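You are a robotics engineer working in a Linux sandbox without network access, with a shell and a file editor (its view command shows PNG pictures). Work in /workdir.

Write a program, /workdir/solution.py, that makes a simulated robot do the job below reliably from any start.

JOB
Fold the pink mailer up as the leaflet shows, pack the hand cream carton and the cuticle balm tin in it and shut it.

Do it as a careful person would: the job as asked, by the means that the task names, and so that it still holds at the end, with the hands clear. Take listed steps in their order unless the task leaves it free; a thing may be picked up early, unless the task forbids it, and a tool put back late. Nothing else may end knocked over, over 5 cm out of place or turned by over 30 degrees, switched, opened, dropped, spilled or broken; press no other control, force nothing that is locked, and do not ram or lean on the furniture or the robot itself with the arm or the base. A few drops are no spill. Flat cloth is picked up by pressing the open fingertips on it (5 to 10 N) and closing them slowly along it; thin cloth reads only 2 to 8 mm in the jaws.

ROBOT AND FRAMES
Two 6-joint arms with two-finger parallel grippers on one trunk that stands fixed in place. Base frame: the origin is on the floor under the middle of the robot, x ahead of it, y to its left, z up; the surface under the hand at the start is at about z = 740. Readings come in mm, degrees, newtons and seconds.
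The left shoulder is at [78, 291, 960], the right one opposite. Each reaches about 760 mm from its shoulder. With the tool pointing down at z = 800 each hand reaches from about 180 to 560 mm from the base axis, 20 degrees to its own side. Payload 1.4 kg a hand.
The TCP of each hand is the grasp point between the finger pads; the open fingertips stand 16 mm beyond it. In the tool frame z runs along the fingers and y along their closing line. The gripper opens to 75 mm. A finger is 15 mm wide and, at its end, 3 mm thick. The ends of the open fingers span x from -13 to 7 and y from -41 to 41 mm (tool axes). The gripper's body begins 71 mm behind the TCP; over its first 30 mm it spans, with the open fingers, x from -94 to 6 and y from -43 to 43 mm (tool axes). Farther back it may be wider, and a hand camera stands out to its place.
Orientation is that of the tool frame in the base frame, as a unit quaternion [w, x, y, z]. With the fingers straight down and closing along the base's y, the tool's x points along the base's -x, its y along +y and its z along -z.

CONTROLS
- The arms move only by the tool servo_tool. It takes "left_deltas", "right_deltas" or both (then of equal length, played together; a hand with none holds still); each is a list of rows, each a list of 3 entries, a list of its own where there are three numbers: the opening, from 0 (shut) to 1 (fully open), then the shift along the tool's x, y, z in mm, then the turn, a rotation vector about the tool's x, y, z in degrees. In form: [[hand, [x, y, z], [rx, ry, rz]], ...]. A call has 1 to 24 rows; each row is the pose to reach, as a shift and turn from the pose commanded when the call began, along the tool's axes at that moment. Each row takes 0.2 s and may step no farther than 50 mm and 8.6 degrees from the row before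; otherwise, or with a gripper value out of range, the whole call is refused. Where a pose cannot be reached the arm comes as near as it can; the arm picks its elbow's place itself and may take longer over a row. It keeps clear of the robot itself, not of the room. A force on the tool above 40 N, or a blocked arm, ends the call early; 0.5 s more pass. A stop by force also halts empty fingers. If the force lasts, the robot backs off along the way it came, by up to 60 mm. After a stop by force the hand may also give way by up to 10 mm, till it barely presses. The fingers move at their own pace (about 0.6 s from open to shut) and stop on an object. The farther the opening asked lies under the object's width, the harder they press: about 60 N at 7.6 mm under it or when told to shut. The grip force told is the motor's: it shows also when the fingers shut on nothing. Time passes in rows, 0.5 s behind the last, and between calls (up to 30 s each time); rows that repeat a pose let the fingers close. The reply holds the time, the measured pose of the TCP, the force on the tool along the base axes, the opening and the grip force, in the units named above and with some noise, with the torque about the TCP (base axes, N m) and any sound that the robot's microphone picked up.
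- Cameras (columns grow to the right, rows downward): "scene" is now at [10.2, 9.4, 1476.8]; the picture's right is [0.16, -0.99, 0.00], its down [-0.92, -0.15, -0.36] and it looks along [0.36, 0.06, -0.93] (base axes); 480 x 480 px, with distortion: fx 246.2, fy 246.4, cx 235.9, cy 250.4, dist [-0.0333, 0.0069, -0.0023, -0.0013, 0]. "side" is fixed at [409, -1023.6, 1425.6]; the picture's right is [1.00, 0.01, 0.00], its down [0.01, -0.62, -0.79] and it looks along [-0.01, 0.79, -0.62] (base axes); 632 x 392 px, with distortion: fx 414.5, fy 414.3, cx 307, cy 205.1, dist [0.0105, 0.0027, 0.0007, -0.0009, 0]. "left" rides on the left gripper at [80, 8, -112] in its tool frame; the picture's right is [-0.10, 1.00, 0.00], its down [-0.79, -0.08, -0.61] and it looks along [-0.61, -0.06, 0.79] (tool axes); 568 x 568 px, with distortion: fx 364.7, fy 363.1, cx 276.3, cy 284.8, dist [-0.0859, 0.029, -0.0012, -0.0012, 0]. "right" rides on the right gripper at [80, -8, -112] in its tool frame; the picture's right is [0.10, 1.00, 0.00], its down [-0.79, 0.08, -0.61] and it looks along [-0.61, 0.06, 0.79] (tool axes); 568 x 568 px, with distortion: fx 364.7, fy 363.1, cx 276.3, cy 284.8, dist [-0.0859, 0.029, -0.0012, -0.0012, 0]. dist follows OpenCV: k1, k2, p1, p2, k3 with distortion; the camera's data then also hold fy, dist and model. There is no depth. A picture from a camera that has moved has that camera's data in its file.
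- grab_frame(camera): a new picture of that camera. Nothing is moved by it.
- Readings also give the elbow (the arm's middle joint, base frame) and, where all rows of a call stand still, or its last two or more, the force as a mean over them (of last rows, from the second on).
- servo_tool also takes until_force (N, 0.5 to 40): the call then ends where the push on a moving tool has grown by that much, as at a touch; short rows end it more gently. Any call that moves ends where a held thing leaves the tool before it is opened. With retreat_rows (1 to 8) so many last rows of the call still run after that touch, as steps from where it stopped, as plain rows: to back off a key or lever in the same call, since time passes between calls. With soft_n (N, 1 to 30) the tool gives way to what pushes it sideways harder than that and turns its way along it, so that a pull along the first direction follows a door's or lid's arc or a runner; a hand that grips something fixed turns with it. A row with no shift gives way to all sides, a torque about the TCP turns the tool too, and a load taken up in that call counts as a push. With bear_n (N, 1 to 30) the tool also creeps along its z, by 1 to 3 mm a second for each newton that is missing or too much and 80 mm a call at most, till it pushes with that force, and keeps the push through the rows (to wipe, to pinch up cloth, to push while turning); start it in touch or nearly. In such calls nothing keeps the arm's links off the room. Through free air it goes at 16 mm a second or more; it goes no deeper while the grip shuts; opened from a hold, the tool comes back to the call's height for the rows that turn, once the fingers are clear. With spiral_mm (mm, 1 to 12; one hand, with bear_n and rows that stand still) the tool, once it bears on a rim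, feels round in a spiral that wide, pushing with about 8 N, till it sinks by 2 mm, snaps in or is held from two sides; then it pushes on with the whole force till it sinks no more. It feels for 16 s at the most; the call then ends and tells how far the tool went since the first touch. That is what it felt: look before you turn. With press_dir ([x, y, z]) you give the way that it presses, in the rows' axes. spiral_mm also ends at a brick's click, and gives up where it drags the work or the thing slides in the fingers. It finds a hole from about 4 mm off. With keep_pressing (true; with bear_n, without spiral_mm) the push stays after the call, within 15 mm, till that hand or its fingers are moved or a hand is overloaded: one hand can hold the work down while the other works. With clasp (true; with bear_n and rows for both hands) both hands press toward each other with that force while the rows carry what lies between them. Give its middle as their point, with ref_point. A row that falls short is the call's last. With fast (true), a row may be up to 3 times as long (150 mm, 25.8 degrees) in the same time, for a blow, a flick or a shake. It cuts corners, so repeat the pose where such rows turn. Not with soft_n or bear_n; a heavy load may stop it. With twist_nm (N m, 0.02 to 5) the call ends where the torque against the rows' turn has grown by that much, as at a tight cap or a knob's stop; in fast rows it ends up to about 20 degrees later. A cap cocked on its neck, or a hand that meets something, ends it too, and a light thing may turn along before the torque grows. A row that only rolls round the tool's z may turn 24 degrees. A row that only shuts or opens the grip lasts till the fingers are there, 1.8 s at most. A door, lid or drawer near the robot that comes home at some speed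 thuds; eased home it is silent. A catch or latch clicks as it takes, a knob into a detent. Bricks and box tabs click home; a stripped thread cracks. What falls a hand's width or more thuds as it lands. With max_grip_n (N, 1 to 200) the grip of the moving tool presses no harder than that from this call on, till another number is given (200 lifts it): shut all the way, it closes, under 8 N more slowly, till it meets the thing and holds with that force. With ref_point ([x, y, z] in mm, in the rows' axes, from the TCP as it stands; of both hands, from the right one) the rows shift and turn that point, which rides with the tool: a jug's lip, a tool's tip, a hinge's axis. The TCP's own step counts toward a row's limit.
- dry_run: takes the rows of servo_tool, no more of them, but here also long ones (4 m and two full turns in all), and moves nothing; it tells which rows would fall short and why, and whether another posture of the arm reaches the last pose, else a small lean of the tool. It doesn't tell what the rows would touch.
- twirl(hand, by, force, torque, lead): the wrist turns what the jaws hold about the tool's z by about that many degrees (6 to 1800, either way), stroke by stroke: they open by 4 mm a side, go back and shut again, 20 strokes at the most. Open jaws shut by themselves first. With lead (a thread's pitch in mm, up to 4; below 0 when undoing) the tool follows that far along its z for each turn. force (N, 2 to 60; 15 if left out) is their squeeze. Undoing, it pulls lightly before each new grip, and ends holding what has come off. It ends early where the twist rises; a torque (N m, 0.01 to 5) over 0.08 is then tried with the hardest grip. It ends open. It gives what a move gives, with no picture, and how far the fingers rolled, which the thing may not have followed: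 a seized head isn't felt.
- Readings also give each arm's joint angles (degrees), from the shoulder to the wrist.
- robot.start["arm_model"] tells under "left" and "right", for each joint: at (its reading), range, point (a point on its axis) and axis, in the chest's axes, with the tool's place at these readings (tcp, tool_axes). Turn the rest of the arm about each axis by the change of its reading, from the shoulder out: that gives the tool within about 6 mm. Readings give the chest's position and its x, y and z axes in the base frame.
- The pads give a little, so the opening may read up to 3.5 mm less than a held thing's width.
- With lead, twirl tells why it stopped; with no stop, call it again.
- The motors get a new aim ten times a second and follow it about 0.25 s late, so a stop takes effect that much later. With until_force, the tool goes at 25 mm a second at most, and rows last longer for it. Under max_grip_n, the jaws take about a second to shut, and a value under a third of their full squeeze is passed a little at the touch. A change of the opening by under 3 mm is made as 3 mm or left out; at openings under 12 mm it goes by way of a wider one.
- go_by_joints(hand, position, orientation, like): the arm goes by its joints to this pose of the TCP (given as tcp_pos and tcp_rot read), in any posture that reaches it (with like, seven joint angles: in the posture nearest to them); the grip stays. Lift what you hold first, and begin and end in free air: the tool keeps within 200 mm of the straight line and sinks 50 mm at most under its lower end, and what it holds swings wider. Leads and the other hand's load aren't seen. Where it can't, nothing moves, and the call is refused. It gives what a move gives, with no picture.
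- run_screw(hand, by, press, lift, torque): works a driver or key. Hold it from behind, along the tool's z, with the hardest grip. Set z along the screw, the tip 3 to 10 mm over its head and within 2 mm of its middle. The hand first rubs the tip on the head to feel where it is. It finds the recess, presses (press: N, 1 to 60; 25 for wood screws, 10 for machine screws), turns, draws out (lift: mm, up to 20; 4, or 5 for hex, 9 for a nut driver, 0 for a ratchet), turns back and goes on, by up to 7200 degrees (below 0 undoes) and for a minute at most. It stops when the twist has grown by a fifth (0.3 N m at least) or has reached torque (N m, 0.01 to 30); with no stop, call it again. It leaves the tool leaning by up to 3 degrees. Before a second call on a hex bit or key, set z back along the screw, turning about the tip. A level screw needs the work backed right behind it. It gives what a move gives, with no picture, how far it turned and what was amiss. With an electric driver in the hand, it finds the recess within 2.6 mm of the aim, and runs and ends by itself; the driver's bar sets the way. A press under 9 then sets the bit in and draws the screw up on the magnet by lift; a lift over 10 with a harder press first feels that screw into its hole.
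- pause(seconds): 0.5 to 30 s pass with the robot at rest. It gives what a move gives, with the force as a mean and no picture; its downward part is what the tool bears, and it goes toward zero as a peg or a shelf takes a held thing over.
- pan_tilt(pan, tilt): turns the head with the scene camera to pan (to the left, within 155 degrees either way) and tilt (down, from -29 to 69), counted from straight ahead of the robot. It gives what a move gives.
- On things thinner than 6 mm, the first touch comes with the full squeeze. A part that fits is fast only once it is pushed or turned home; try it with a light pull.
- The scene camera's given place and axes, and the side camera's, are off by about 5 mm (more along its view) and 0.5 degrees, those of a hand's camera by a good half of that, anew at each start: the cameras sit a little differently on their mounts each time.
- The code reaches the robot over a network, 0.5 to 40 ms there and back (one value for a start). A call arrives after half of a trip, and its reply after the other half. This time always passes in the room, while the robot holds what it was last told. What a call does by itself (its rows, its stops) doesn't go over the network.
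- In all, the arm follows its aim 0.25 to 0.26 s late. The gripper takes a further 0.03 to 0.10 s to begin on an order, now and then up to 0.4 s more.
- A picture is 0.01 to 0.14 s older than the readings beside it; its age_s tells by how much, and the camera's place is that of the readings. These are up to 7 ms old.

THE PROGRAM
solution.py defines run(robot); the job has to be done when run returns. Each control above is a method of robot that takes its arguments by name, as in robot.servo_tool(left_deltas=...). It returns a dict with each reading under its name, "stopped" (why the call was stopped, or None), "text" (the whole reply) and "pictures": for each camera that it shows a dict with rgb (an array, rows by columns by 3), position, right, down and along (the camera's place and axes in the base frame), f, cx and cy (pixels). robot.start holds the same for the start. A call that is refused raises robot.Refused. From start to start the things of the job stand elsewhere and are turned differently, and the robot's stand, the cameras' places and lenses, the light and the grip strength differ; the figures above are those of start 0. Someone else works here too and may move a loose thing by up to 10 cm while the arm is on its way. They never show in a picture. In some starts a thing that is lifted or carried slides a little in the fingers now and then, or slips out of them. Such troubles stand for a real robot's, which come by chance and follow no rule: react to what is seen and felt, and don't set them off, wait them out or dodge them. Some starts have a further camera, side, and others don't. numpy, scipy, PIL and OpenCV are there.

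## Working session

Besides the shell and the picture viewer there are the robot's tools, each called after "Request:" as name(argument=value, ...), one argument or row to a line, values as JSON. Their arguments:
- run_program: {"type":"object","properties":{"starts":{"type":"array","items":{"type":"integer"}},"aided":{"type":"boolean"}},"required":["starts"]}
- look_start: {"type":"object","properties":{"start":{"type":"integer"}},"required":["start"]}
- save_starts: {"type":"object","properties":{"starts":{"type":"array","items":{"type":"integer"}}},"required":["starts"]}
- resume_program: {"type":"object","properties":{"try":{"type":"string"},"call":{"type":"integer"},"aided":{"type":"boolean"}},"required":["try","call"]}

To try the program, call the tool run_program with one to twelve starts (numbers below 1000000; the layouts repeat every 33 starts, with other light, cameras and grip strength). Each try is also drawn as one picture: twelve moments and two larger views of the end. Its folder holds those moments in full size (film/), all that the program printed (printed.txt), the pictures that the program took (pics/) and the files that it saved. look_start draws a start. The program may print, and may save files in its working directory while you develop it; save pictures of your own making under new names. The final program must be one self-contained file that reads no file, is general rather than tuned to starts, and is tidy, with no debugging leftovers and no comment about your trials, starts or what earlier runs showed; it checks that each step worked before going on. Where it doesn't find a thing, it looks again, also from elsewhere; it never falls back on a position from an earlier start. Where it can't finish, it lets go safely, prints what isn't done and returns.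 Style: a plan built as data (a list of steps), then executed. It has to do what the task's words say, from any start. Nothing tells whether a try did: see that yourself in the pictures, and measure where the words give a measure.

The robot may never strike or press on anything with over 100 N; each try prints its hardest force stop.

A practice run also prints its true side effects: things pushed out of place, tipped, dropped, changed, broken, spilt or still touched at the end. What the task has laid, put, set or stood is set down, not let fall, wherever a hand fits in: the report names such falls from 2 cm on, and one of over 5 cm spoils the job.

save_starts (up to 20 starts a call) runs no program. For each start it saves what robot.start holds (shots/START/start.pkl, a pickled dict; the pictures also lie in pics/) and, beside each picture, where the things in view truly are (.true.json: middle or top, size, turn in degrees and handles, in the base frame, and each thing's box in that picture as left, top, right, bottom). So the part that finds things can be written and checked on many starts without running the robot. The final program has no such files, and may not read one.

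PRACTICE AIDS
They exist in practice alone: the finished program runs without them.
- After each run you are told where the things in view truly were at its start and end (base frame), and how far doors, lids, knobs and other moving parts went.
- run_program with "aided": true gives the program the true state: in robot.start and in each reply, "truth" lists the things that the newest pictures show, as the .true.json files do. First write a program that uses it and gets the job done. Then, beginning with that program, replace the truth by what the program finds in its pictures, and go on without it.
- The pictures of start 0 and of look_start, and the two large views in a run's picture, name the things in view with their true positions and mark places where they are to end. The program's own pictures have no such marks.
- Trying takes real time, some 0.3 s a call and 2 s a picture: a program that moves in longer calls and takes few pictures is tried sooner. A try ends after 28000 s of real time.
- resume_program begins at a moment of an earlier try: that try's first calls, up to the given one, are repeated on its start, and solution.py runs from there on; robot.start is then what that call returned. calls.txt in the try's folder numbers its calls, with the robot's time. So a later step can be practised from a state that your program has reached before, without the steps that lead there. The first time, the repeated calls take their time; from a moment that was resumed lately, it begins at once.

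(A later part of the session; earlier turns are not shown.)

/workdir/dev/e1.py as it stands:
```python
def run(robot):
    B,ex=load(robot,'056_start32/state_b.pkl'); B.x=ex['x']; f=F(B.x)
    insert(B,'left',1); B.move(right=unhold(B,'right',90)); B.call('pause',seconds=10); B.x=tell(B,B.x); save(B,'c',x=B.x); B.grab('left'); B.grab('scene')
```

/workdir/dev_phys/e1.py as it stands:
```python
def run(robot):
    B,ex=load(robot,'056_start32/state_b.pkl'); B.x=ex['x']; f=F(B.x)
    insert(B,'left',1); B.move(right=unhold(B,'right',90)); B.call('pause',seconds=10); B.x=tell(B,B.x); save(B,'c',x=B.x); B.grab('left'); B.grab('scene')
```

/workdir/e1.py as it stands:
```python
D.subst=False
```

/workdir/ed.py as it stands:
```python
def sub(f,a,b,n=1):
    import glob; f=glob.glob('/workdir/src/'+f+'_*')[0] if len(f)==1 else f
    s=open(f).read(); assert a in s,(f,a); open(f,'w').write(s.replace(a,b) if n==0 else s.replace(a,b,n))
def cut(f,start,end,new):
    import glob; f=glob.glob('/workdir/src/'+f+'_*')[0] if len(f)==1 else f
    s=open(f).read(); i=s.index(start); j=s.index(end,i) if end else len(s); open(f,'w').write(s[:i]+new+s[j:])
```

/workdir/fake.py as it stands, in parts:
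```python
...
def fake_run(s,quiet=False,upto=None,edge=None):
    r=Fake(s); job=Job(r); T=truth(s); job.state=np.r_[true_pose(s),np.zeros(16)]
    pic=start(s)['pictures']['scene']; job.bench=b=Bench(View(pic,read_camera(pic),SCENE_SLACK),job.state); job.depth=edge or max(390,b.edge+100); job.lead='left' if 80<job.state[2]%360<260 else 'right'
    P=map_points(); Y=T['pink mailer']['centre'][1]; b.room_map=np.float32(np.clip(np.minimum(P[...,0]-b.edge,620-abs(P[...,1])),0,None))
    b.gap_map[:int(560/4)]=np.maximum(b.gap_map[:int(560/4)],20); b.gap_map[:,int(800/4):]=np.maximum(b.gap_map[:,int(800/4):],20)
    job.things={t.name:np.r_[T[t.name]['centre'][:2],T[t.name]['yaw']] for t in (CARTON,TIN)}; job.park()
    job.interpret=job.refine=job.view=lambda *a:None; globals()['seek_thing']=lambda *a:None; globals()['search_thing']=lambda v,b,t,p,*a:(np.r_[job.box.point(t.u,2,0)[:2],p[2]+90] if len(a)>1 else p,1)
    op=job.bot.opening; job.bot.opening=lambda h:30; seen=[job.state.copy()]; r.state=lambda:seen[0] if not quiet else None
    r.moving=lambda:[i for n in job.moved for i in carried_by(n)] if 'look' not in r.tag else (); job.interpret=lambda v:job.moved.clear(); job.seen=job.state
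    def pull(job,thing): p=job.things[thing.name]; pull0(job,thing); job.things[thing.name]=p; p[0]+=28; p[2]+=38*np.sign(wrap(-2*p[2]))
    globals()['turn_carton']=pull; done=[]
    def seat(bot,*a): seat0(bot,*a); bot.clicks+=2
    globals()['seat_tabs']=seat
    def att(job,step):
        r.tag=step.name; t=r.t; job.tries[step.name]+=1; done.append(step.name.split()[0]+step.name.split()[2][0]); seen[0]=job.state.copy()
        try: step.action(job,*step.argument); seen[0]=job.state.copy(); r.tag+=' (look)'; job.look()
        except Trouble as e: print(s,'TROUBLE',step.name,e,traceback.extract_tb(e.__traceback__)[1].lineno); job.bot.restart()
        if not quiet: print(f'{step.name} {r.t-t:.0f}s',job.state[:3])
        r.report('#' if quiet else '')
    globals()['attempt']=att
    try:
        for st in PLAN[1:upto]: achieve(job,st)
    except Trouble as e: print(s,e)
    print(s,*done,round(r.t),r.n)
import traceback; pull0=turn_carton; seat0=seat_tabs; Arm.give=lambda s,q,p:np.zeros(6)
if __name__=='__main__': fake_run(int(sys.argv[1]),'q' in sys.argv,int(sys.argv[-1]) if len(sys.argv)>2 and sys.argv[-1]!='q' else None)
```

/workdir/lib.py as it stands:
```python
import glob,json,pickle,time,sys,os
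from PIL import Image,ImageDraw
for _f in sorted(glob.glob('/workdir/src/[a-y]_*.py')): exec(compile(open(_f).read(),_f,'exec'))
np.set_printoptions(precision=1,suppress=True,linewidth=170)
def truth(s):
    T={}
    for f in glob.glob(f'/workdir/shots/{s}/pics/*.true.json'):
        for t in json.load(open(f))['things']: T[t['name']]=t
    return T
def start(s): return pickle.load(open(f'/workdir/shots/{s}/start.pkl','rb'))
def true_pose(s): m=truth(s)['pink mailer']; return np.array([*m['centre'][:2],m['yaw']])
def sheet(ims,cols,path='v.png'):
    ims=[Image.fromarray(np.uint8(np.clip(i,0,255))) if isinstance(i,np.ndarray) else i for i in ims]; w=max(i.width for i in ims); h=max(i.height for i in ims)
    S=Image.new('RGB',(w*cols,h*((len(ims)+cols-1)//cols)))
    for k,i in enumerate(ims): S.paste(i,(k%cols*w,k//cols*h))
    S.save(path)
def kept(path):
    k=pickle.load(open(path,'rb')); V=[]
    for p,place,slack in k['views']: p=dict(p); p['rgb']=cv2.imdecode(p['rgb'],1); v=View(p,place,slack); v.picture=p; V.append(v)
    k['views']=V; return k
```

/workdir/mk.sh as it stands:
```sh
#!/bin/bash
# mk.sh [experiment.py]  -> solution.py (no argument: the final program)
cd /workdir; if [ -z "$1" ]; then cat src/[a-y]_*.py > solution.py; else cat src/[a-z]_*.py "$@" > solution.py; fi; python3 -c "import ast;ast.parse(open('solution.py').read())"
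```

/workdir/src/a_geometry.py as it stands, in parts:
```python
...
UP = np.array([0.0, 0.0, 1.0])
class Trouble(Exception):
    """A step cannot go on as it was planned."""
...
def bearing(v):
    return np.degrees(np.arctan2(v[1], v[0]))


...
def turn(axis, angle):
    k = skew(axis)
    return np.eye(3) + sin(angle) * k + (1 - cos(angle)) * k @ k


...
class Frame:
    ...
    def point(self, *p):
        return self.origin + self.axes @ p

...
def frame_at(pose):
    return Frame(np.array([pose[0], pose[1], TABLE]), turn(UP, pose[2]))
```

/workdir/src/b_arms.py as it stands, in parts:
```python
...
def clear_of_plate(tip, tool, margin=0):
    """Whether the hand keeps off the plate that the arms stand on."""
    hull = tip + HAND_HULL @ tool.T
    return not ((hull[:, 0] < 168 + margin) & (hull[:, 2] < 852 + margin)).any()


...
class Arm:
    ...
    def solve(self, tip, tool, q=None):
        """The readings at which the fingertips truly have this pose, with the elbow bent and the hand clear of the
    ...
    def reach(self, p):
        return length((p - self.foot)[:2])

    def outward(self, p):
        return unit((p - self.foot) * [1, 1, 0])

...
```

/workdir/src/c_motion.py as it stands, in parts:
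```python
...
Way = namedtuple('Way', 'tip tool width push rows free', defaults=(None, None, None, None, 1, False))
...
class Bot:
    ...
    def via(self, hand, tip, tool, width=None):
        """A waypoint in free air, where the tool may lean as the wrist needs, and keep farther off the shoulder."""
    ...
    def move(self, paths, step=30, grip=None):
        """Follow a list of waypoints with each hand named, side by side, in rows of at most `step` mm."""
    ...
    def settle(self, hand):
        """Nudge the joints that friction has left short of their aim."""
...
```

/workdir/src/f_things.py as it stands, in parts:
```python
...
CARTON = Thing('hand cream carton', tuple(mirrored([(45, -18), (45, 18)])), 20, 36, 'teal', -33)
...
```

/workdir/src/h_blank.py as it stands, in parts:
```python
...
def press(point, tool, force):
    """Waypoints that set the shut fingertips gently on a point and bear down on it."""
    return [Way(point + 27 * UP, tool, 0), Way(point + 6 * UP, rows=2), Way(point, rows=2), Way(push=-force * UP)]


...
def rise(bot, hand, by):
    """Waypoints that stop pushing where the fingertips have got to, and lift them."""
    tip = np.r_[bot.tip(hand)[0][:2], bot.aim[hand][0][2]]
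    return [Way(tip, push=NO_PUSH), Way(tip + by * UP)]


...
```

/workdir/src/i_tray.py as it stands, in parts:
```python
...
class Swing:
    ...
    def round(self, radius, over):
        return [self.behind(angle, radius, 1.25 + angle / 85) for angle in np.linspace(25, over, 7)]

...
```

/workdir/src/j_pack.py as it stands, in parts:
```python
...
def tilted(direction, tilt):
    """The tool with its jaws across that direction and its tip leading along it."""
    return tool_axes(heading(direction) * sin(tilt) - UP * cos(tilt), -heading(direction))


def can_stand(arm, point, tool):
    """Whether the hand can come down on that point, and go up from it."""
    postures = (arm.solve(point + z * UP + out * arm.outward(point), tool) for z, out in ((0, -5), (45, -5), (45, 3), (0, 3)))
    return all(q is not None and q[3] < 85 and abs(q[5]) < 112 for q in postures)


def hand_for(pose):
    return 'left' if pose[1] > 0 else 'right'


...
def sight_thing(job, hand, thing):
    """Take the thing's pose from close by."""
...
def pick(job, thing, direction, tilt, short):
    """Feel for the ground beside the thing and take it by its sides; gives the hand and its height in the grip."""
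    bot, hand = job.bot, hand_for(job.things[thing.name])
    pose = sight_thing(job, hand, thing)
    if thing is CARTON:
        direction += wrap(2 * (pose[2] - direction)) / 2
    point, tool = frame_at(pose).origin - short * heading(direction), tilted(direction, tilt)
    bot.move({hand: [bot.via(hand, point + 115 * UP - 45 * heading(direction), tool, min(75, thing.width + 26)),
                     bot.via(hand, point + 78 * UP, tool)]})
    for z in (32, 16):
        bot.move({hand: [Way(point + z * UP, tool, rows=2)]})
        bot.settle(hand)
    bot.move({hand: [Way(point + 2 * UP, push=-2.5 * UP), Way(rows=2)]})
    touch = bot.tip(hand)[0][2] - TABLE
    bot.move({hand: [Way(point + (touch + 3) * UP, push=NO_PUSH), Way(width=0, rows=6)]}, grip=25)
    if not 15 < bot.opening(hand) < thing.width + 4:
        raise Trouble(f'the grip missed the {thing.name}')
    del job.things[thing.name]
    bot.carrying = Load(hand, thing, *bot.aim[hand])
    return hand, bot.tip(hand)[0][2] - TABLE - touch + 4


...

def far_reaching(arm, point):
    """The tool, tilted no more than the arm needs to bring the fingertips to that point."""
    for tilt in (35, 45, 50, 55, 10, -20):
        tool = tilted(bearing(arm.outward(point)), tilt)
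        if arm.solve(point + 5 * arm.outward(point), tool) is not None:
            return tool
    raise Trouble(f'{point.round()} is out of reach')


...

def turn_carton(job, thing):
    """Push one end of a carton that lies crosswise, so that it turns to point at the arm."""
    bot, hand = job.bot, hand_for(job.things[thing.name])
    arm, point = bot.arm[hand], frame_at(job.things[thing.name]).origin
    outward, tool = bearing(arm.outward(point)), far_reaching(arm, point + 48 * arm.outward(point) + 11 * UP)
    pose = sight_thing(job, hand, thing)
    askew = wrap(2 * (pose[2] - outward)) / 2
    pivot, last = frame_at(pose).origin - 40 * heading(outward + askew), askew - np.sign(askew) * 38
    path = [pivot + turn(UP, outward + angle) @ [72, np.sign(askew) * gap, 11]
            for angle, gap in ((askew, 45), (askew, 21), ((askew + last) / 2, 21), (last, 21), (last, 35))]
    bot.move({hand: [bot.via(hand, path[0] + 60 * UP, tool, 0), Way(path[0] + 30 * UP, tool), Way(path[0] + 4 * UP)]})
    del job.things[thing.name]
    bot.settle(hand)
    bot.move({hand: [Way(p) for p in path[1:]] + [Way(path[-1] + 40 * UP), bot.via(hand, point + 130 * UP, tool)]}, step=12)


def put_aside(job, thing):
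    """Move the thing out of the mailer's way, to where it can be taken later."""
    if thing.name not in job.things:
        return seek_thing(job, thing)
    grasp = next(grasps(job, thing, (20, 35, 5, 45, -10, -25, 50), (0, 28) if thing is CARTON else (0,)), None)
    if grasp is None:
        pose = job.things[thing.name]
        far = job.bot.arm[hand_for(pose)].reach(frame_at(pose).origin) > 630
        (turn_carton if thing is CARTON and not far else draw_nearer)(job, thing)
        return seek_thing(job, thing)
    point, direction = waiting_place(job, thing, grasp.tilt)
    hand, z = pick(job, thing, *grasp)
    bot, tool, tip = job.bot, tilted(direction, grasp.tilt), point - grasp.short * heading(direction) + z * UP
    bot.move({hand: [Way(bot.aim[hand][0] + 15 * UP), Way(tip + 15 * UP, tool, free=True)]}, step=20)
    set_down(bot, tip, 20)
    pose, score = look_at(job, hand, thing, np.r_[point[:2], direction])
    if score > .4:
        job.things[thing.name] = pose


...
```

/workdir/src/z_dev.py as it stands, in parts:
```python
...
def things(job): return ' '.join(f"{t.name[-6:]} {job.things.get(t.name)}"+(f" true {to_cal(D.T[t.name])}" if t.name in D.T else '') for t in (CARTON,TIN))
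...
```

```bash
cd /workdir && cat > p.py <<'E'
exec(open('ed.py').read())
sub('h',"Way(point + 6 * UP, rows=2), Way(point, rows=2), Way(push=-force * UP)]","Way(point + 9 * UP, rows=5), Way(point, rows=4), Way(push=-force * UP)]")
sub('j',"Way(point + 2 * UP, push=-2.5 * UP), Way(rows=2)]","Way(point + 2 * UP, push=-2.5 * UP, rows=10), Way()]")
sub('j',"    return all(q is not None and q[3] < 85 and abs(q[5]) < 112 for q in postures)","    return clear_of_plate(point, tool, 18) and all(q is not None and q[3] < 85 and abs(q[5]) < 112 for q in postures)")
cut('j','def far_reaching','def turn_carton','''def reaching(arm, point):
    """The tool, tilted as the arm needs to bring the fingertips to a point far off or close to the robot."""
    for tilt, roll in [(tilt, 0) for tilt in (35, 45, 50, 55, 10, -20)] + [(-25, 90), (-25, -90)]:
        tool = tilted(bearing(arm.outward(point)), tilt) @ turn(UP, roll)
        if clear_of_plate(point, tool, 18) and arm.solve(point + 5 * arm.outward(point), tool) is not None:
            return tool
    raise Trouble(f'{point.round()} is out of reach')


def slide_thing(job, thing):
    """Slide a thing that lies too far off or too close towards the middle of the arm's reach, under the fingertips."""
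    bot, hand = job.bot, hand_for(job.things[thing.name])
    arm, top = bot.arm[hand], frame_at(sight_thing(job, hand, thing)).point(0, 0, thing.height + 4)
    tool, way = reaching(arm, top), arm.outward(top) * np.sign(400 - arm.reach(top))
    bot.move({hand: [bot.via(hand, top + 50 * UP, tool, 0), Way(top - 6 * way + 25 * UP, tool)]})
    del job.things[thing.name]
    bot.settle(hand)
    bot.move({hand: press(top - 6 * way, tool, 5)[1:] + [Way(top + 55 * way, push=3 * way - 5 * UP)]}, step=15)
    bot.move({hand: rise(bot, hand, 60)})


''')
sub('j','far_reaching(arm, point + 48','reaching(arm, point + 48')
sub('j','''        far = job.bot.arm[hand_for(pose)].reach(frame_at(pose).origin) > 630
        (turn_carton if thing is CARTON and not far else draw_nearer)(job, thing)''','''        reach = job.bot.arm[hand_for(pose)].reach(frame_at(pose).origin)
        (turn_carton if thing is CARTON and 260 < reach < 630 else slide_thing)(job, thing)''')
s=open('fake.py').read()
s=s.replace("    globals()['turn_carton']=pull","    def slide(job,thing): p=job.things[thing.name]; slide0(job,thing); a=job.bot.arm[hand_for(p)]; o=frame_at(p).origin; p[:2]+=(50*a.outward(o)*np.sign(400-a.reach(o)))[:2]; job.things[thing.name]=p; done.append('slid')\n    globals()['slide_thing']=slide\n    globals()['turn_carton']=pull").replace("pull0=turn_carton;","pull0=turn_carton; slide0=slide_thing;")
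open('fake.py','w').write(s)
E
python3 p.py; ./mk.sh; seq 0 32 | xargs -P2 -I{} python3 fake.py {} q 4 2>&1 | grep -v ' puth putc layb [0-9]' | cut -c1-150 | sort -n | awk '{printf "%s; ", $0}'
```

```text
0 puth putc layb layb 94 67; 1 puth layb layb 65 41; 2 putc layb layb 65 41; 4 puth slid putc layb 63 45; 7 puth putc layb layb 91 65; 8 putc layb 45 33; 11 puth layb layb 63 41; 15 puth putc layb layb 96 67; 16 puth layb 47 34; 17 putc layb 48 34; 18 puth putc layb layb 94 67; 19 puth layb layb 62 40; 22 putc layb 48 34; 23 puth putc layb layb 92 66; 24 puth putc layb layb 92 66; 25 putc layb 47 34; 26 putc layb layb 60 40; 27 puth slid puth puth layb layb 93 61; 28 puth puth putc layb layb 111 76; 29 puth puth putc layb layb 117 77; 
```

```bash
cd /workdir && ./mk.sh e1.py
```

```text
(no output)
```

Request:
run_program(
  starts=[35,36,38,39,41,42,43,44,45,46],
  aided=true,
)

```text
start 35: the program ran to its end; ended at 1176 s after 620 calls; force stops 1, the hardest at 40 N; side effects: none; picture: runs/085_start35/film.png
truly, at the start (base frame, mm): pink mailer middle [328.0, 94.0, 741.0], turned -107.0 degrees; hand cream carton middle [351.0, 494.0, 750.0], turned 76.0 degrees; pink mailer inside top [332.0, 93.0, 743.0], turned -107.0 degrees; cuticle balm tin middle [417.0, -168.0, 749.0], turned -22.0 degrees; pink mailer left wall top middle [375.0, 247.0, 741.0], turned to 0.0 degrees (shut 90.0, open 0.0); pink mailer right outer wall middle [292.0, -25.0, 741.0], turned to -0.0 degrees (shut 90.0, open 0.0); pink mailer left inner wall middle [385.0, 280.0, 741.0], turned to 0.0 degrees (shut 90.0, open 0.0); pink mailer left outer wall middle [365.0, 214.0, 741.0], turned to -0.0 degrees (shut 90.0, open 0.0); pink mailer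 right wall top middle [281.0, -58.0, 741.0], turned to 0.0 degrees (shut 90.0, open 0.0); pink mailer right front ear middle [212.0, 10.0, 741.0], turned to -0.0 degrees (shut 90.0, open 0.0); pink mailer left front ear middle [279.0, 230.0, 741.0], turned to -0.0 degrees (shut 90.0, open 0.0); pink mailer right inner wall middle [271.0, -91.0, 741.0], turned to 0.0 degrees (shut 90.0, open 0.0); pink mailer right back ear middle [377.0, -41.0, 741.0], turned to 0.0 degrees (shut 90.0, open 0.0); pink mailer front wall middle [244.0, 120.0, 741.0], turned to 0.0 degrees (shut 90.0, open 0.0); pink mailer left back ear middle [445.0, 179.0, 741.0], turned to 0.0 degrees (shut 90.0, open 0.0); pink mailer back wall middle [413.0, 69.0, 741.0], turned to -0.0 degrees (shut 90.0, open 0.0)
truly, at the end (base frame, mm): pink mailer middle [424.0, -11.0, 741.0], turned -89.0 degrees; hand cream carton middle [420.0, 28.0, 753.0], turned 0.0 degrees; cuticle balm tin middle [423.0, -35.0, 752.0], turned -41.0 degrees
truly, parts that move: pink mailer left wall top turns from 90 (shut) to 0 (open) degrees: 0 at the start, -2.8 to 94.5 on the way, 92.2 at the end; pink mailer right outer wall turns from 90 (shut) to 0 (open) degrees: -0 at the start, -0.1 to 90.5 on the way, 89.6 at the end; pink mailer left inner wall turns from 90 (shut) to 0 (open) degrees: 0 at the start, 0 to 130.8 on the way, 87.1 at the end; pink mailer left outer wall turns from 90 (shut) to 0 (open) degrees: -0 at the start, -0.2 to 90.4 on the way, 89.6 at the end; pink mailer right wall top turns from 90 (shut) to 0 (open) degrees: 0 at the start, -2.8 to 91.1 on the way, 89.6 at the end; pink mailer right front ear turns from 90 (shut) to 0 (open) degrees: -0 at the start, -4.7 to 152 on the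 way, 89.5 at the end; pink mailer left front ear turns from 90 (shut) to 0 (open) degrees: -0 at the start, -4.7 to 144.9 on the way, 89.5 at the end; pink mailer right inner wall turns from 90 (shut) to 0 (open) degrees: 0 at the start, 0 to 137.8 on the way, 89.7 at the end
lay the blank sideways: stopped in row 3 (right hand): the force on the tool passed its limit at 40 N (the readings are from after the stop); the commanded pose is now the measured one

start 36: the program ran to its end; ended at 1243 s after 689 calls; force stops 0; side effects: none; picture: runs/085_start36/film.png
truly, at the start (base frame, mm): pink mailer middle [443.0, 228.0, 741.0], turned -180.0 degrees; hand cream carton middle [482.0, 438.0, 750.0], turned -85.0 degrees; pink mailer inside top [443.0, 224.0, 743.0], turned -180.0 degrees; cuticle balm tin middle [474.0, -143.0, 749.0], turned 23.0 degrees; pink mailer right front ear middle [328.0, 314.0, 741.0], turned to -0.0 degrees (shut 90.0, open 0.0); pink mailer front wall middle [443.0, 316.0, 741.0], turned to 0.0 degrees (shut 90.0, open 0.0); pink mailer right outer wall middle [318.0, 228.0, 741.0], turned to -0.0 degrees (shut 90.0, open 0.0); pink mailer right wall top middle [283.0, 228.0, 741.0], turned to -0.0 degrees (shut 90.0, open 0.0); pink mailer right inner wall middle [249.0, 227.0, 741.0], turned to -0.0 degrees (shut 90.0, open 0.0); pink mailer right back ear middle [329.0, 141.0, 741.0], turned to 0.0 degrees (shut 90.0, open 0.0); pink mailer left front ear middle [558.0, 315.0, 741.0], turned to -0.0 degrees (shut 90.0, open 0.0); pink mailer back wall middle [444.0, 140.0, 741.0], turned to -0.0 degrees (shut 90.0, open 0.0); pink mailer left outer wall middle [568.0, 229.0, 741.0], turned to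 -0.0 degrees (shut 90.0, open 0.0); pink mailer left wall top middle [603.0, 229.0, 741.0], turned to 0.0 degrees (shut 90.0, open 0.0); pink mailer right lid wing middle [339.0, 53.0, 741.0], turned to 0.0 degrees (shut 90.0, open 0.0); pink mailer left back ear middle [559.0, 142.0, 741.0], turned to 0.0 degrees (shut 90.0, open 0.0)
truly, at the end (base frame, mm): pink mailer middle [424.0, -9.0, 741.0], turned -87.0 degrees; hand cream carton middle [416.0, 25.0, 753.0], turned -177.0 degrees; pink mailer inside top [428.0, -8.0, 743.0], turned -87.0 degrees; cuticle balm tin middle [419.0, -34.0, 752.0], turned 3.0 degrees
truly, parts that move: pink mailer right front ear turns from 90 (shut) to 0 (open) degrees: -0 at the start, -5.4 to 152.7 on the way, 89.5 at the end; pink mailer front wall turns from 90 (shut) to 0 (open) degrees: 0 at the start, 0 to 138.6 on the way, 89.4 at the end; pink mailer right outer wall turns from 90 (shut) to 0 (open) degrees: -0 at the start, -0.2 to 90.5 on the way, 89.6 at the end; pink mailer right wall top turns from 90 (shut) to 0 (open) degrees: -0 at the start, -3 to 92.8 on the way, 91.6 at the end; pink mailer right inner wall turns from 90 (shut) to 0 (open) degrees: -0 at the start, -0.1 to 137.6 on the way, 87.7 at the end; pink mailer right back ear turns from 90 (shut) to 0 (open) degrees: 0 at the start, -13.7 to 144.7 on the way, 89.5 at the end; pink mailer left front ear turns from 90 (shut) to 0 (open) degrees: -0 at the start, -5.4 to 149 on the way, 89.5 at the end; pink mailer back wall turns from 90 (shut) to 0 (open) degrees: -0 at the start, -0.1 to 142.7 on the way, 90.9 at the end
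put the cuticle balm tin aside: the grip missed the cuticle balm tin
put the cuticle balm tin aside: the cuticle balm tin lies elsewhere than it was seen

start 38: the program ran to its end; ended at 1211 s after 656 calls; force stops 0; side effects: none; picture: runs/085_start38/film.png
truly, at the start (base frame, mm): pink mailer middle [439.0, -165.0, 741.0], turned -1.0 degrees; hand cream carton middle [407.0, 254.0, 750.0], turned -150.0 degrees; pink mailer inside top [439.0, -161.0, 743.0], turned -1.0 degrees; cuticle balm tin middle [431.0, -373.0, 749.0], turned 137.0 degrees; pink mailer left lid wing middle [337.0, 11.0, 741.0], turned to 0.0 degrees (shut 90.0, open 0.0); pink mailer left back ear middle [325.0, -77.0, 741.0], turned to 0.0 degrees (shut 90.0, open 0.0); pink mailer lid middle [442.0, 9.0, 741.0], turned to -0.0 degrees (shut 90.0, open 0.0); pink mailer left front ear middle [323.0, -250.0, 741.0], turned to -0.0 degrees (shut 90.0, open 0.0); pink mailer left wall top middle [279.0, -162.0, 741.0], turned to 0.0 degrees (shut 90.0, open 0.0); pink mailer tuck flap middle [443.0, 92.0, 741.0], turned to -0.0 degrees (shut 90.0, open 0.0); pink mailer left inner wall middle [245.0, -162.0, 741.0], turned to 0.0 degrees (shut 90.0, open 0.0); pink mailer left outer wall middle [314.0, -163.0, 741.0], turned to -0.0 degrees (shut 90.0, open 0.0); pink mailer back wall middle [440.0, -77.0, 741.0], turned to -0.0 degrees (shut 90.0, open 0.0); pink mailer front wall middle [438.0, -253.0, 741.0], turned to 0.0 degrees (shut 90.0, open 0.0); pink mailer right lid wing middle [547.0, 8.0, 741.0], turned to 0.0 degrees (shut 90.0, open 0.0); pink mailer right back ear middle [555.0, -80.0, 741.0], turned to 0.0 degrees (shut 90.0, open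 0.0)
truly, at the end (base frame, mm): pink mailer middle [455.0, 17.0, 741.0], turned -89.0 degrees; hand cream carton middle [452.0, 52.0, 753.0], turned -179.0 degrees; pink mailer inside top [459.0, 17.0, 743.0], turned -89.0 degrees; cuticle balm tin middle [455.0, -9.0, 752.0], turned 149.0 degrees
truly, parts that move: pink mailer left lid wing turns from 90 (shut) to 0 (open) degrees: 0 at the start, 0 to 155.1 on the way, 91.6 at the end; pink mailer left back ear turns from 90 (shut) to 0 (open) degrees: 0 at the start, -11.2 to 142.8 on the way, 89.5 at the end; pink mailer lid turns from 90 (shut) to 0 (open) degrees: -0 at the start, -5.5 to 91.5 on the way, 91.5 at the end; pink mailer left front ear turns from 90 (shut) to 0 (open) degrees: -0 at the start, -5.3 to 146 on the way, 89.5 at the end; pink mailer left wall top turns from 90 (shut) to 0 (open) degrees: 0 at the start, -2.8 to 92 on the way, 89.1 at the end; pink mailer tuck flap turns from 90 (shut) to 0 (open) degrees: -0 at the start, -0.3 to 114.5 on the way, 88.1 at the end; pink mailer left inner wall turns from 90 (shut) to 0 (open) degrees: 0 at the start, -0.1 to 129.7 on the way, 90.2 at the end; pink mailer left outer wall turns from 90 (shut) to 0 (open) degrees: -0 at the start, -0.2 to 90.4 on the way, 89.6 at the end

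start 39: the program ran to its end; ended at 1192 s after 646 calls; force stops 0; side effects: none; picture: runs/085_start39/film.png
truly, at the start (base frame, mm): pink mailer middle [371.0, -17.0, 741.0], turned -124.0 degrees; hand cream carton middle [377.0, 272.0, 750.0], turned -167.0 degrees; pink mailer inside top [374.0, -19.0, 743.0], turned -124.0 degrees; cuticle balm tin middle [476.0, -301.0, 749.0], turned 98.0 degrees; pink mailer left front ear middle [364.0, 127.0, 741.0], turned to -0.0 degrees (shut 90.0, open 0.0); pink mailer left wall top middle [461.0, 115.0, 741.0], turned to 0.0 degrees (shut 90.0, open 0.0); pink mailer left outer wall middle [441.0, 86.0, 741.0], turned to -0.0 degrees (shut 90.0, open 0.0); pink mailer left inner wall middle [480.0, 143.0, 741.0], turned to 0.0 degrees (shut 90.0, open 0.0); pink mailer front wall middle [299.0, 32.0, 741.0], turned to 0.0 degrees (shut 90.0, open 0.0); pink mailer left back ear middle [507.0, 29.0, 741.0], turned to 0.0 degrees (shut 90.0, open 0.0); pink mailer back wall middle [444.0, -67.0, 741.0], turned to -0.0 degrees (shut 90.0, open 0.0); pink mailer right front ear middle [235.0, -64.0, 741.0], turned to -0.0 degrees (shut 90.0, open 0.0); pink mailer left lid wing middle [575.0, -28.0, 741.0], turned to 0.0 degrees (shut 90.0, open 0.0); pink mailer right outer wall middle [301.0, -121.0, 741.0], turned to -0.0 degrees (shut 90.0, open 0.0); pink mailer right inner wall middle [262.0, -178.0, 741.0], turned to 0.0 degrees (shut 90.0, open 0.0); pink mailer lid middle [515.0, -115.0, 741.0], turned to -0.0 degrees (shut 90.0, open 0.0)
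truly, at the end (base frame, mm): pink mailer middle [436.0, -1.0, 741.0], turned -89.0 degrees; hand cream carton middle [433.0, 35.0, 753.0], turned -180.0 degrees; pink mailer inside top [440.0, -1.0, 743.0], turned -89.0 degrees; cuticle balm tin middle [435.0, -28.0, 752.0], turned 102.0 degrees
truly, parts that move: pink mailer left front ear turns from 90 (shut) to 0 (open) degrees: -0 at the start, -5.9 to 147 on the way, 89.5 at the end; pink mailer left wall top turns from 90 (shut) to 0 (open) degrees: 0 at the start, -3.2 to 88.3 on the way, 86.8 at the end; pink mailer left outer wall turns from 90 (shut) to 0 (open) degrees: -0 at the start, -0.1 to 90.4 on the way, 89.6 at the end; pink mailer left inner wall turns from 90 (shut) to 0 (open) degrees: 0 at the start, 0 to 132 on the way, 92.6 at the end; pink mailer front wall turns from 90 (shut) to 0 (open) degrees: 0 at the start, 0 to 138.9 on the way, 89.3 at the end; pink mailer left back ear turns from 90 (shut) to 0 (open) degrees: 0 at the start, -12.9 to 146.4 on the way, 89.5 at the end; pink mailer back wall turns from 90 (shut) to 0 (open) degrees: -0 at the start, -0.1 to 142.3 on the way, 90.9 at the end; pink mailer right front ear turns from 90 (shut) to 0 (open) degrees: -0 at the start, -5.9 to 149.5 on the way, 89.5 at the end

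start 41: the program ran to its end; ended at 1158 s after 627 calls; force stops 0; side effects: none; picture: runs/085_start41/film.png
truly, at the start (base frame, mm): pink mailer middle [415.0, 50.0, 741.0], turned 159.0 degrees; hand cream carton middle [396.0, 359.0, 750.0], turned -53.0 degrees; pink mailer inside top [414.0, 46.0, 743.0], turned 159.0 degrees; cuticle balm tin middle [518.0, -306.0, 749.0], turned -38.0 degrees; pink mailer lid middle [352.0, -113.0, 741.0], turned to -0.0 degrees (shut 90.0, open 0.0); pink mailer right lid wing middle [254.0, -75.0, 741.0], turned to 0.0 degrees (shut 90.0, open 0.0); pink mailer tuck flap middle [322.0, -190.0, 741.0], turned to -0.0 degrees (shut 90.0, open 0.0); pink mailer back wall middle [383.0, -32.0, 741.0], turned to -0.0 degrees (shut 90.0, open 0.0); pink mailer right back ear middle [277.0, 10.0, 741.0], turned to 0.0 degrees (shut 90.0, open 0.0); pink mailer right outer wall middle [298.0, 95.0, 741.0], turned to -0.0 degrees (shut 90.0, open 0.0); pink mailer right front ear middle [339.0, 172.0, 741.0], turned to -0.0 degrees (shut 90.0, open 0.0); pink mailer right wall top middle [266.0, 107.0, 741.0], turned to -0.0 degrees (shut 90.0, open 0.0); pink mailer right inner wall middle [234.0, 120.0, 741.0], turned to -0.0 degrees (shut 90.0, open 0.0); pink mailer left lid wing middle [450.0, -151.0, 741.0], turned to 0.0 degrees (shut 90.0, open 0.0); pink mailer front wall middle [447.0, 132.0, 741.0], turned to 0.0 degrees (shut 90.0, open 0.0); pink mailer left back ear middle [491.0, -72.0, 741.0], turned to 0.0 degrees (shut 90.0, open 0.0)
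truly, at the end (base frame, mm): pink mailer middle [427.0, -19.0, 741.0], turned -88.0 degrees; hand cream carton middle [426.0, 13.0, 753.0], turned 2.0 degrees; pink mailer inside top [431.0, -19.0, 743.0], turned -88.0 degrees; cuticle balm tin middle [426.0, -48.0, 752.0], turned -33.0 degrees
truly, parts that move: pink mailer lid turns from 90 (shut) to 0 (open) degrees: -0 at the start, -5.2 to 91.5 on the way, 91.5 at the end; pink mailer right lid wing turns from 90 (shut) to 0 (open) degrees: 0 at the start, 0 to 160.3 on the way, 95.2 at the end; pink mailer tuck flap turns from 90 (shut) to 0 (open) degrees: -0 at the start, -0 to 114 on the way, 88.1 at the end; pink mailer back wall turns from 90 (shut) to 0 (open) degrees: -0 at the start, -0.4 to 142.4 on the way, 90.9 at the end; pink mailer right back ear turns from 90 (shut) to 0 (open) degrees: 0 at the start, -13 to 144.4 on the way, 89.5 at the end; pink mailer right outer wall turns from 90 (shut) to 0 (open) degrees: -0 at the start, -0.2 to 90.5 on the way, 89.6 at the end; pink mailer right front ear turns from 90 (shut) to 0 (open) degrees: -0 at the start, -6.7 to 147.9 on the way, 89.5 at the end; pink mailer right wall top turns from 90 (shut) to 0 (open) degrees: -0 at the start, -2.9 to 93.8 on the way, 92.7 at the end

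start 42: the program ran to its end; ended at 275 s after 215 calls; force stops 0; side effects: none; picture: runs/085_start42/film.png
truly, at the start (base frame, mm): pink mailer middle [329.0, -16.0, 741.0], turned -54.0 degrees; hand cream carton middle [246.0, 288.0, 750.0], turned 57.0 degrees; pink mailer inside top [333.0, -14.0, 743.0], turned -54.0 degrees; cuticle balm tin middle [258.0, -303.0, 749.0], turned -106.0 degrees; pink mailer left outer wall middle [256.0, 85.0, 741.0], turned to -0.0 degrees (shut 90.0, open 0.0); pink mailer left wall top middle [236.0, 114.0, 741.0], turned to 0.0 degrees (shut 90.0, open 0.0); pink mailer left inner wall middle [216.0, 141.0, 741.0], turned to 0.0 degrees (shut 90.0, open 0.0); pink mailer left back ear middle [333.0, 128.0, 741.0], turned to 0.0 degrees (shut 90.0, open 0.0); pink mailer left front ear middle [192.0, 27.0, 741.0], turned to -0.0 degrees (shut 90.0, open 0.0); pink mailer right front ear middle [326.0, -160.0, 741.0], turned to -0.0 degrees (shut 90.0, open 0.0); pink mailer front wall middle [258.0, -67.0, 741.0], turned to 0.0 degrees (shut 90.0, open 0.0); pink mailer back wall middle [401.0, 35.0, 741.0], turned to -0.0 degrees (shut 90.0, open 0.0); pink mailer right outer wall middle [402.0, -118.0, 741.0], turned to -0.0 degrees (shut 90.0, open 0.0); pink mailer right wall top middle [423.0, -146.0, 741.0], turned to 0.0 degrees (shut 90.0, open 0.0); pink mailer left lid wing middle [410.0, 171.0, 741.0], turned to 0.0 degrees (shut 90.0, open 0.0); pink mailer right inner wall middle [443.0, -174.0, 741.0], turned to 0.0 degrees (shut 90.0, open 0.0)
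truly, at the end (base frame, mm): pink mailer middle [329.0, -16.0, 741.0], turned -54.0 degrees; hand cream carton middle [176.0, 267.0, 750.0], turned 61.0 degrees; pink mailer inside top [333.0, -14.0, 743.0], turned -54.0 degrees; cuticle balm tin middle [258.0, -303.0, 749.0], turned -106.0 degrees; leaflet middle [625.0, -395.0, 873.0], turned -108.0 degrees; pink mailer left lid wing middle [410.0, 171.0, 741.0], turned to 0.0 degrees (shut 90.0, open 0.0); pink mailer right front ear middle [326.0, -160.0, 741.0], turned to -0.0 degrees (shut 90.0, open 0.0)
truly, parts that move: pink mailer left outer wall turns from 90 (shut) to 0 (open) degrees: -0 at the start, -0 to -0 on the way, -0 at the end; pink mailer left wall top turns from 90 (shut) to 0 (open) degrees: 0 at the start, 0 to 0 on the way, 0 at the end; pink mailer left inner wall turns from 90 (shut) to 0 (open) degrees: 0 at the start, 0 to 0 on the way, 0 at the end; pink mailer left back ear turns from 90 (shut) to 0 (open) degrees: 0 at the start, 0 to 0 on the way, 0 at the end; pink mailer left front ear turns from 90 (shut) to 0 (open) degrees: -0 at the start, -0 to -0 on the way, -0 at the end; pink mailer right front ear turns from 90 (shut) to 0 (open) degrees: -0 at the start, -0 to -0 on the way, -0 at the end; pink mailer front wall turns from 90 (shut) to 0 (open) degrees: 0 at the start, 0 to 0 on the way, 0 at the end; pink mailer back wall turns from 90 (shut) to 0 (open) degrees: -0 at the start, -0 to -0 on the way, -0 at the end
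put the hand cream carton aside: the grip missed the hand cream carton
put the hand cream carton aside: the hand cream carton lies elsewhere than it was seen
put the hand cream carton aside: [167. 270. 764.] is out of reach
put the hand cream carton aside: [166. 270. 764.] is out of reach
put the hand cream carton aside: [164. 270. 764.] is out of reach
put the hand cream carton aside: the left hand fell short of its pose
put the hand cream carton aside: [167. 270. 764.] is out of reach
put the hand cream carton aside: [166. 270. 764.] is out of reach
put the hand cream carton aside: [164. 270. 764.] is out of reach
put the hand cream carton aside: [164. 270. 764.] is out of reach
put the hand cream carton aside: the left hand fell short of its pose
Stopped: could not put the hand cream carton aside. Not done: put the hand cream carton aside; put the cuticle balm tin aside; lay the blank sideways; lift the front wall; lift the tuck flap; raise the back wall; fold the front and the back wall up; turn the box to face the robot; lift the left side; lift the right side; fold the left ears in; fold the right ears in; set the walls upright; raise the left side; raise the right side; roll the left side in; roll the right side in; pack the hand cream carton; pack the cuticle balm tin; fold the left wing; fold the right wing; fold the tuck flap; bend the lid forwards; shut the lid.

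start 43: the program ran to its end; ended at 1173 s after 638 calls; force stops 0; side effects: none; picture: runs/085_start43/film.png
truly, at the start (base frame, mm): pink mailer middle [362.0, -14.0, 741.0], turned 19.0 degrees; hand cream carton middle [249.0, 351.0, 750.0], turned -109.0 degrees; pink mailer inside top [360.0, -10.0, 743.0], turned 19.0 degrees; cuticle balm tin middle [505.0, -157.0, 749.0], turned 90.0 degrees; pink mailer lid middle [306.0, 152.0, 741.0], turned to -0.0 degrees (shut 90.0, open 0.0); pink mailer tuck flap middle [280.0, 230.0, 741.0], turned to -0.0 degrees (shut 90.0, open 0.0); pink mailer right lid wing middle [406.0, 185.0, 741.0], turned to 0.0 degrees (shut 90.0, open 0.0); pink mailer back wall middle [334.0, 70.0, 741.0], turned to -0.0 degrees (shut 90.0, open 0.0); pink mailer right back ear middle [443.0, 105.0, 741.0], turned to 0.0 degrees (shut 90.0, open 0.0); pink mailer left lid wing middle [206.0, 118.0, 741.0], turned to 0.0 degrees (shut 90.0, open 0.0); pink mailer left back ear middle [225.0, 32.0, 741.0], turned to 0.0 degrees (shut 90.0, open 0.0); pink mailer right outer wall middle [480.0, 26.0, 741.0], turned to -0.0 degrees (shut 90.0, open 0.0); pink mailer right wall top middle [513.0, 37.0, 741.0], turned to 0.0 degrees (shut 90.0, open 0.0); pink mailer right inner wall middle [546.0, 48.0, 741.0], turned to 0.0 degrees (shut 90.0, open 0.0); pink mailer left outer wall middle [243.0, -54.0, 741.0], turned to -0.0 degrees (shut 90.0, open 0.0); pink mailer left wall top middle [210.0, -65.0, 741.0], turned to -0.0 degrees (shut 90.0, open 0.0)
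truly, at the end (base frame, mm): pink mailer middle [427.0, -5.0, 741.0], turned -88.0 degrees; hand cream carton middle [422.0, 28.0, 753.0], turned -178.0 degrees; pink mailer inside top [431.0, -5.0, 743.0], turned -88.0 degrees; cuticle balm tin middle [426.0, -32.0, 752.0], turned 75.0 degrees
truly, parts that move: pink mailer lid turns from 90 (shut) to 0 (open) degrees: -0 at the start, -5.8 to 91.5 on the way, 91.5 at the end; pink mailer tuck flap turns from 90 (shut) to 0 (open) degrees: -0 at the start, -0 to 115.7 on the way, 88.1 at the end; pink mailer right lid wing turns from 90 (shut) to 0 (open) degrees: 0 at the start, 0 to 159.3 on the way, 94.6 at the end; pink mailer back wall turns from 90 (shut) to 0 (open) degrees: -0 at the start, -0.1 to 142.4 on the way, 90.9 at the end; pink mailer right back ear turns from 90 (shut) to 0 (open) degrees: 0 at the start, -13 to 143.7 on the way, 89.5 at the end; pink mailer left lid wing turns from 90 (shut) to 0 (open) degrees: 0 at the start, 0 to 161.3 on the way, 95.7 at the end; pink mailer left back ear turns from 90 (shut) to 0 (open) degrees: 0 at the start, -13 to 144.1 on the way, 89.5 at the end; pink mailer right outer wall turns from 90 (shut) to 0 (open) degrees: -0 at the start, -0.2 to 90.5 on the way, 89.6 at the end

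start 44: the program ran to its end; ended at 1164 s after 637 calls; force stops 0; side effects: none; picture: runs/085_start44/film.png
truly, at the start (base frame, mm): pink mailer middle [422.0, -22.0, 741.0], turned -54.0 degrees; hand cream carton middle [599.0, 313.0, 750.0], turned -53.0 degrees; pink mailer inside top [425.0, -20.0, 743.0], turned -54.0 degrees; cuticle balm tin middle [276.0, -348.0, 749.0], turned 99.0 degrees; pink mailer front wall middle [350.0, -73.0, 741.0], turned to 0.0 degrees (shut 90.0, open 0.0); pink mailer right front ear middle [418.0, -166.0, 741.0], turned to -0.0 degrees (shut 90.0, open 0.0); pink mailer left front ear middle [284.0, 21.0, 741.0], turned to -0.0 degrees (shut 90.0, open 0.0); pink mailer right outer wall middle [495.0, -123.0, 741.0], turned to -0.0 degrees (shut 90.0, open 0.0); pink mailer left outer wall middle [349.0, 80.0, 741.0], turned to -0.0 degrees (shut 90.0, open 0.0); pink mailer right wall top middle [515.0, -152.0, 741.0], turned to 0.0 degrees (shut 90.0, open 0.0); pink mailer left wall top middle [328.0, 108.0, 741.0], turned to 0.0 degrees (shut 90.0, open 0.0); pink mailer right inner wall middle [535.0, -180.0, 741.0], turned to 0.0 degrees (shut 90.0, open 0.0); pink mailer back wall middle [493.0, 30.0, 741.0], turned to -0.0 degrees (shut 90.0, open 0.0); pink mailer right back ear middle [559.0, -65.0, 741.0], turned to 0.0 degrees (shut 90.0, open 0.0); pink mailer left inner wall middle [308.0, 136.0, 741.0], turned to 0.0 degrees (shut 90.0, open 0.0); pink mailer left back ear middle [425.0, 122.0, 741.0], turned to 0.0 degrees (shut 90.0, open 0.0)
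truly, at the end (base frame, mm): pink mailer middle [426.0, 6.0, 741.0], turned -88.0 degrees; hand cream carton middle [423.0, 41.0, 753.0], turned 2.0 degrees; pink mailer inside top [430.0, 6.0, 743.0], turned -88.0 degrees; cuticle balm tin middle [425.0, -21.0, 752.0], turned -157.0 degrees
truly, parts that move: pink mailer front wall turns from 90 (shut) to 0 (open) degrees: 0 at the start, 0 to 139 on the way, 89.5 at the end; pink mailer right front ear turns from 90 (shut) to 0 (open) degrees: -0 at the start, -6.1 to 153.7 on the way, 89.5 at the end; pink mailer left front ear turns from 90 (shut) to 0 (open) degrees: -0 at the start, -6.1 to 150.4 on the way, 89.5 at the end; pink mailer right outer wall turns from 90 (shut) to 0 (open) degrees: -0 at the start, -0.2 to 90.5 on the way, 89.6 at the end; pink mailer left outer wall turns from 90 (shut) to 0 (open) degrees: -0 at the start, -0.2 to 90.4 on the way, 89.6 at the end; pink mailer right wall top turns from 90 (shut) to 0 (open) degrees: 0 at the start, -3.4 to 91.7 on the way, 90.1 at the end; pink mailer left wall top turns from 90 (shut) to 0 (open) degrees: 0 at the start, -3.3 to 89 on the way, 87 at the end; pink mailer right inner wall turns from 90 (shut) to 0 (open) degrees: 0 at the start, 0 to 137.8 on the way, 89.3 at the end

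start 45: the program ran to its end; ended at 1214 s after 636 calls; force stops 0; side effects: none; picture: runs/085_start45/film.png
truly, at the start (base frame, mm): pink mailer middle [530.0, 100.0, 741.0], turned 125.0 degrees; hand cream carton middle [457.0, 370.0, 750.0], turned -80.0 degrees; pink mailer inside top [526.0, 97.0, 743.0], turned 125.0 degrees; cuticle balm tin middle [433.0, -268.0, 749.0], turned -59.0 degrees; pink mailer tuck flap middle [320.0, -49.0, 741.0], turned to -0.0 degrees (shut 90.0, open 0.0); pink mailer lid middle [387.0, -1.0, 741.0], turned to -0.0 degrees (shut 90.0, open 0.0); pink mailer left lid wing middle [448.0, -87.0, 741.0], turned to 0.0 degrees (shut 90.0, open 0.0); pink mailer right lid wing middle [326.0, 84.0, 741.0], turned to 0.0 degrees (shut 90.0, open 0.0); pink mailer right inner wall middle [417.0, 258.0, 741.0], turned to 0.0 degrees (shut 90.0, open 0.0); pink mailer right back ear middle [393.0, 143.0, 741.0], turned to 0.0 degrees (shut 90.0, open 0.0); pink mailer right wall top middle [437.0, 230.0, 741.0], turned to 0.0 degrees (shut 90.0, open 0.0); pink mailer back wall middle [458.0, 49.0, 741.0], turned to -0.0 degrees (shut 90.0, open 0.0); pink mailer right outer wall middle [457.0, 202.0, 741.0], turned to 0.0 degrees (shut 90.0, open 0.0); pink mailer left back ear middle [526.0, -44.0, 741.0], turned to 0.0 degrees (shut 90.0, open 0.0); pink mailer right front ear middle [534.0, 244.0, 741.0], turned to -0.0 degrees (shut 90.0, open 0.0); pink mailer left outer wall middle [602.0, -2.0, 741.0], turned to -0.0 degrees (shut 90.0, open 0.0)
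truly, at the end (base frame, mm): pink mailer middle [437.0, -3.0, 741.0], turned -90.0 degrees; hand cream carton middle [434.0, 29.0, 753.0], turned 0.0 degrees; pink mailer inside top [441.0, -3.0, 743.0], turned -90.0 degrees; cuticle balm tin middle [434.0, -29.0, 752.0], turned -65.0 degrees
truly, parts that move: pink mailer tuck flap turns from 90 (shut) to 0 (open) degrees: -0 at the start, -0 to 107.5 on the way, 88.1 at the end; pink mailer lid turns from 90 (shut) to 0 (open) degrees: -0 at the start, -5.5 to 91.5 on the way, 91.5 at the end; pink mailer left lid wing turns from 90 (shut) to 0 (open) degrees: 0 at the start, 0 to 161.4 on the way, 95.7 at the end; pink mailer right lid wing turns from 90 (shut) to 0 (open) degrees: 0 at the start, 0 to 158 on the way, 93.7 at the end; pink mailer right inner wall turns from 90 (shut) to 0 (open) degrees: 0 at the start, 0 to 136.9 on the way, 88.4 at the end; pink mailer right back ear turns from 90 (shut) to 0 (open) degrees: 0 at the start, -13.7 to 146.8 on the way, 89.5 at the end; pink mailer right wall top turns from 90 (shut) to 0 (open) degrees: 0 at the start, -3.3 to 92.7 on the way, 91 at the end; pink mailer back wall turns from 90 (shut) to 0 (open) degrees: -0 at the start, -0.1 to 142.7 on the way, 90.9 at the end

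start 46: the program ran to its end; ended at 1188 s after 640 calls; force stops 0; side effects: none; picture: runs/085_start46/film.png
truly, at the start (base frame, mm): pink mailer middle [467.0, -183.0, 741.0], turned -35.0 degrees; hand cream carton middle [367.0, 36.0, 750.0], turned 55.0 degrees; pink mailer inside top [469.0, -179.0, 743.0], turned -35.0 degrees; cuticle balm tin middle [499.0, -423.0, 749.0], turned 26.0 degrees; pink mailer left inner wall middle [308.0, -71.0, 741.0], turned to 0.0 degrees (shut 90.0, open 0.0); pink mailer left wall top middle [336.0, -91.0, 741.0], turned to 0.0 degrees (shut 90.0, open 0.0); pink mailer left outer wall middle [364.0, -111.0, 741.0], turned to -0.0 degrees (shut 90.0, open 0.0); pink mailer left back ear middle [422.0, -46.0, 741.0], turned to 0.0 degrees (shut 90.0, open 0.0); pink mailer left front ear middle [323.0, -188.0, 741.0], turned to -0.0 degrees (shut 90.0, open 0.0); pink mailer left lid wing middle [481.0, 21.0, 741.0], turned to 0.0 degrees (shut 90.0, open 0.0); pink mailer front wall middle [416.0, -254.0, 741.0], turned to 0.0 degrees (shut 90.0, open 0.0); pink mailer back wall middle [517.0, -110.0, 741.0], turned to -0.0 degrees (shut 90.0, open 0.0); pink mailer right front ear middle [511.0, -320.0, 741.0], turned to -0.0 degrees (shut 90.0, open 0.0); pink mailer lid middle [567.0, -40.0, 741.0], turned to -0.0 degrees (shut 90.0, open 0.0); pink mailer right outer wall middle [569.0, -254.0, 741.0], turned to -0.0 degrees (shut 90.0, open 0.0); pink mailer tuck flap middle [614.0, 28.0, 741.0], turned to -0.0 degrees (shut 90.0, open 0.0)
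truly, at the end (base frame, mm): pink mailer middle [434.0, -1.0, 741.0], turned -89.0 degrees; hand cream carton middle [430.0, 32.0, 753.0], turned -179.0 degrees; pink mailer inside top [438.0, 0.0, 743.0], turned -89.0 degrees; cuticle balm tin middle [432.0, -27.0, 752.0], turned 43.0 degrees
truly, parts that move: pink mailer left inner wall turns from 90 (shut) to 0 (open) degrees: 0 at the start, 0 to 130.2 on the way, 100.1 at the end; pink mailer left wall top turns from 90 (shut) to 0 (open) degrees: 0 at the start, -3 to 81 on the way, 79.1 at the end; pink mailer left outer wall turns from 90 (shut) to 0 (open) degrees: -0 at the start, -0.1 to 90.4 on the way, 89.7 at the end; pink mailer left back ear turns from 90 (shut) to 0 (open) degrees: 0 at the start, -13.1 to 150 on the way, 89.5 at the end; pink mailer left front ear turns from 90 (shut) to 0 (open) degrees: -0 at the start, -5.2 to 146.3 on the way, 89.5 at the end; pink mailer left lid wing turns from 90 (shut) to 0 (open) degrees: 0 at the start, 0 to 165.1 on the way, 97.7 at the end; pink mailer front wall turns from 90 (shut) to 0 (open) degrees: 0 at the start, 0 to 138.5 on the way, 89.4 at the end; pink mailer back wall turns from 90 (shut) to 0 (open) degrees: -0 at the start, -0.1 to 142.4 on the way, 90.9 at the end
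```

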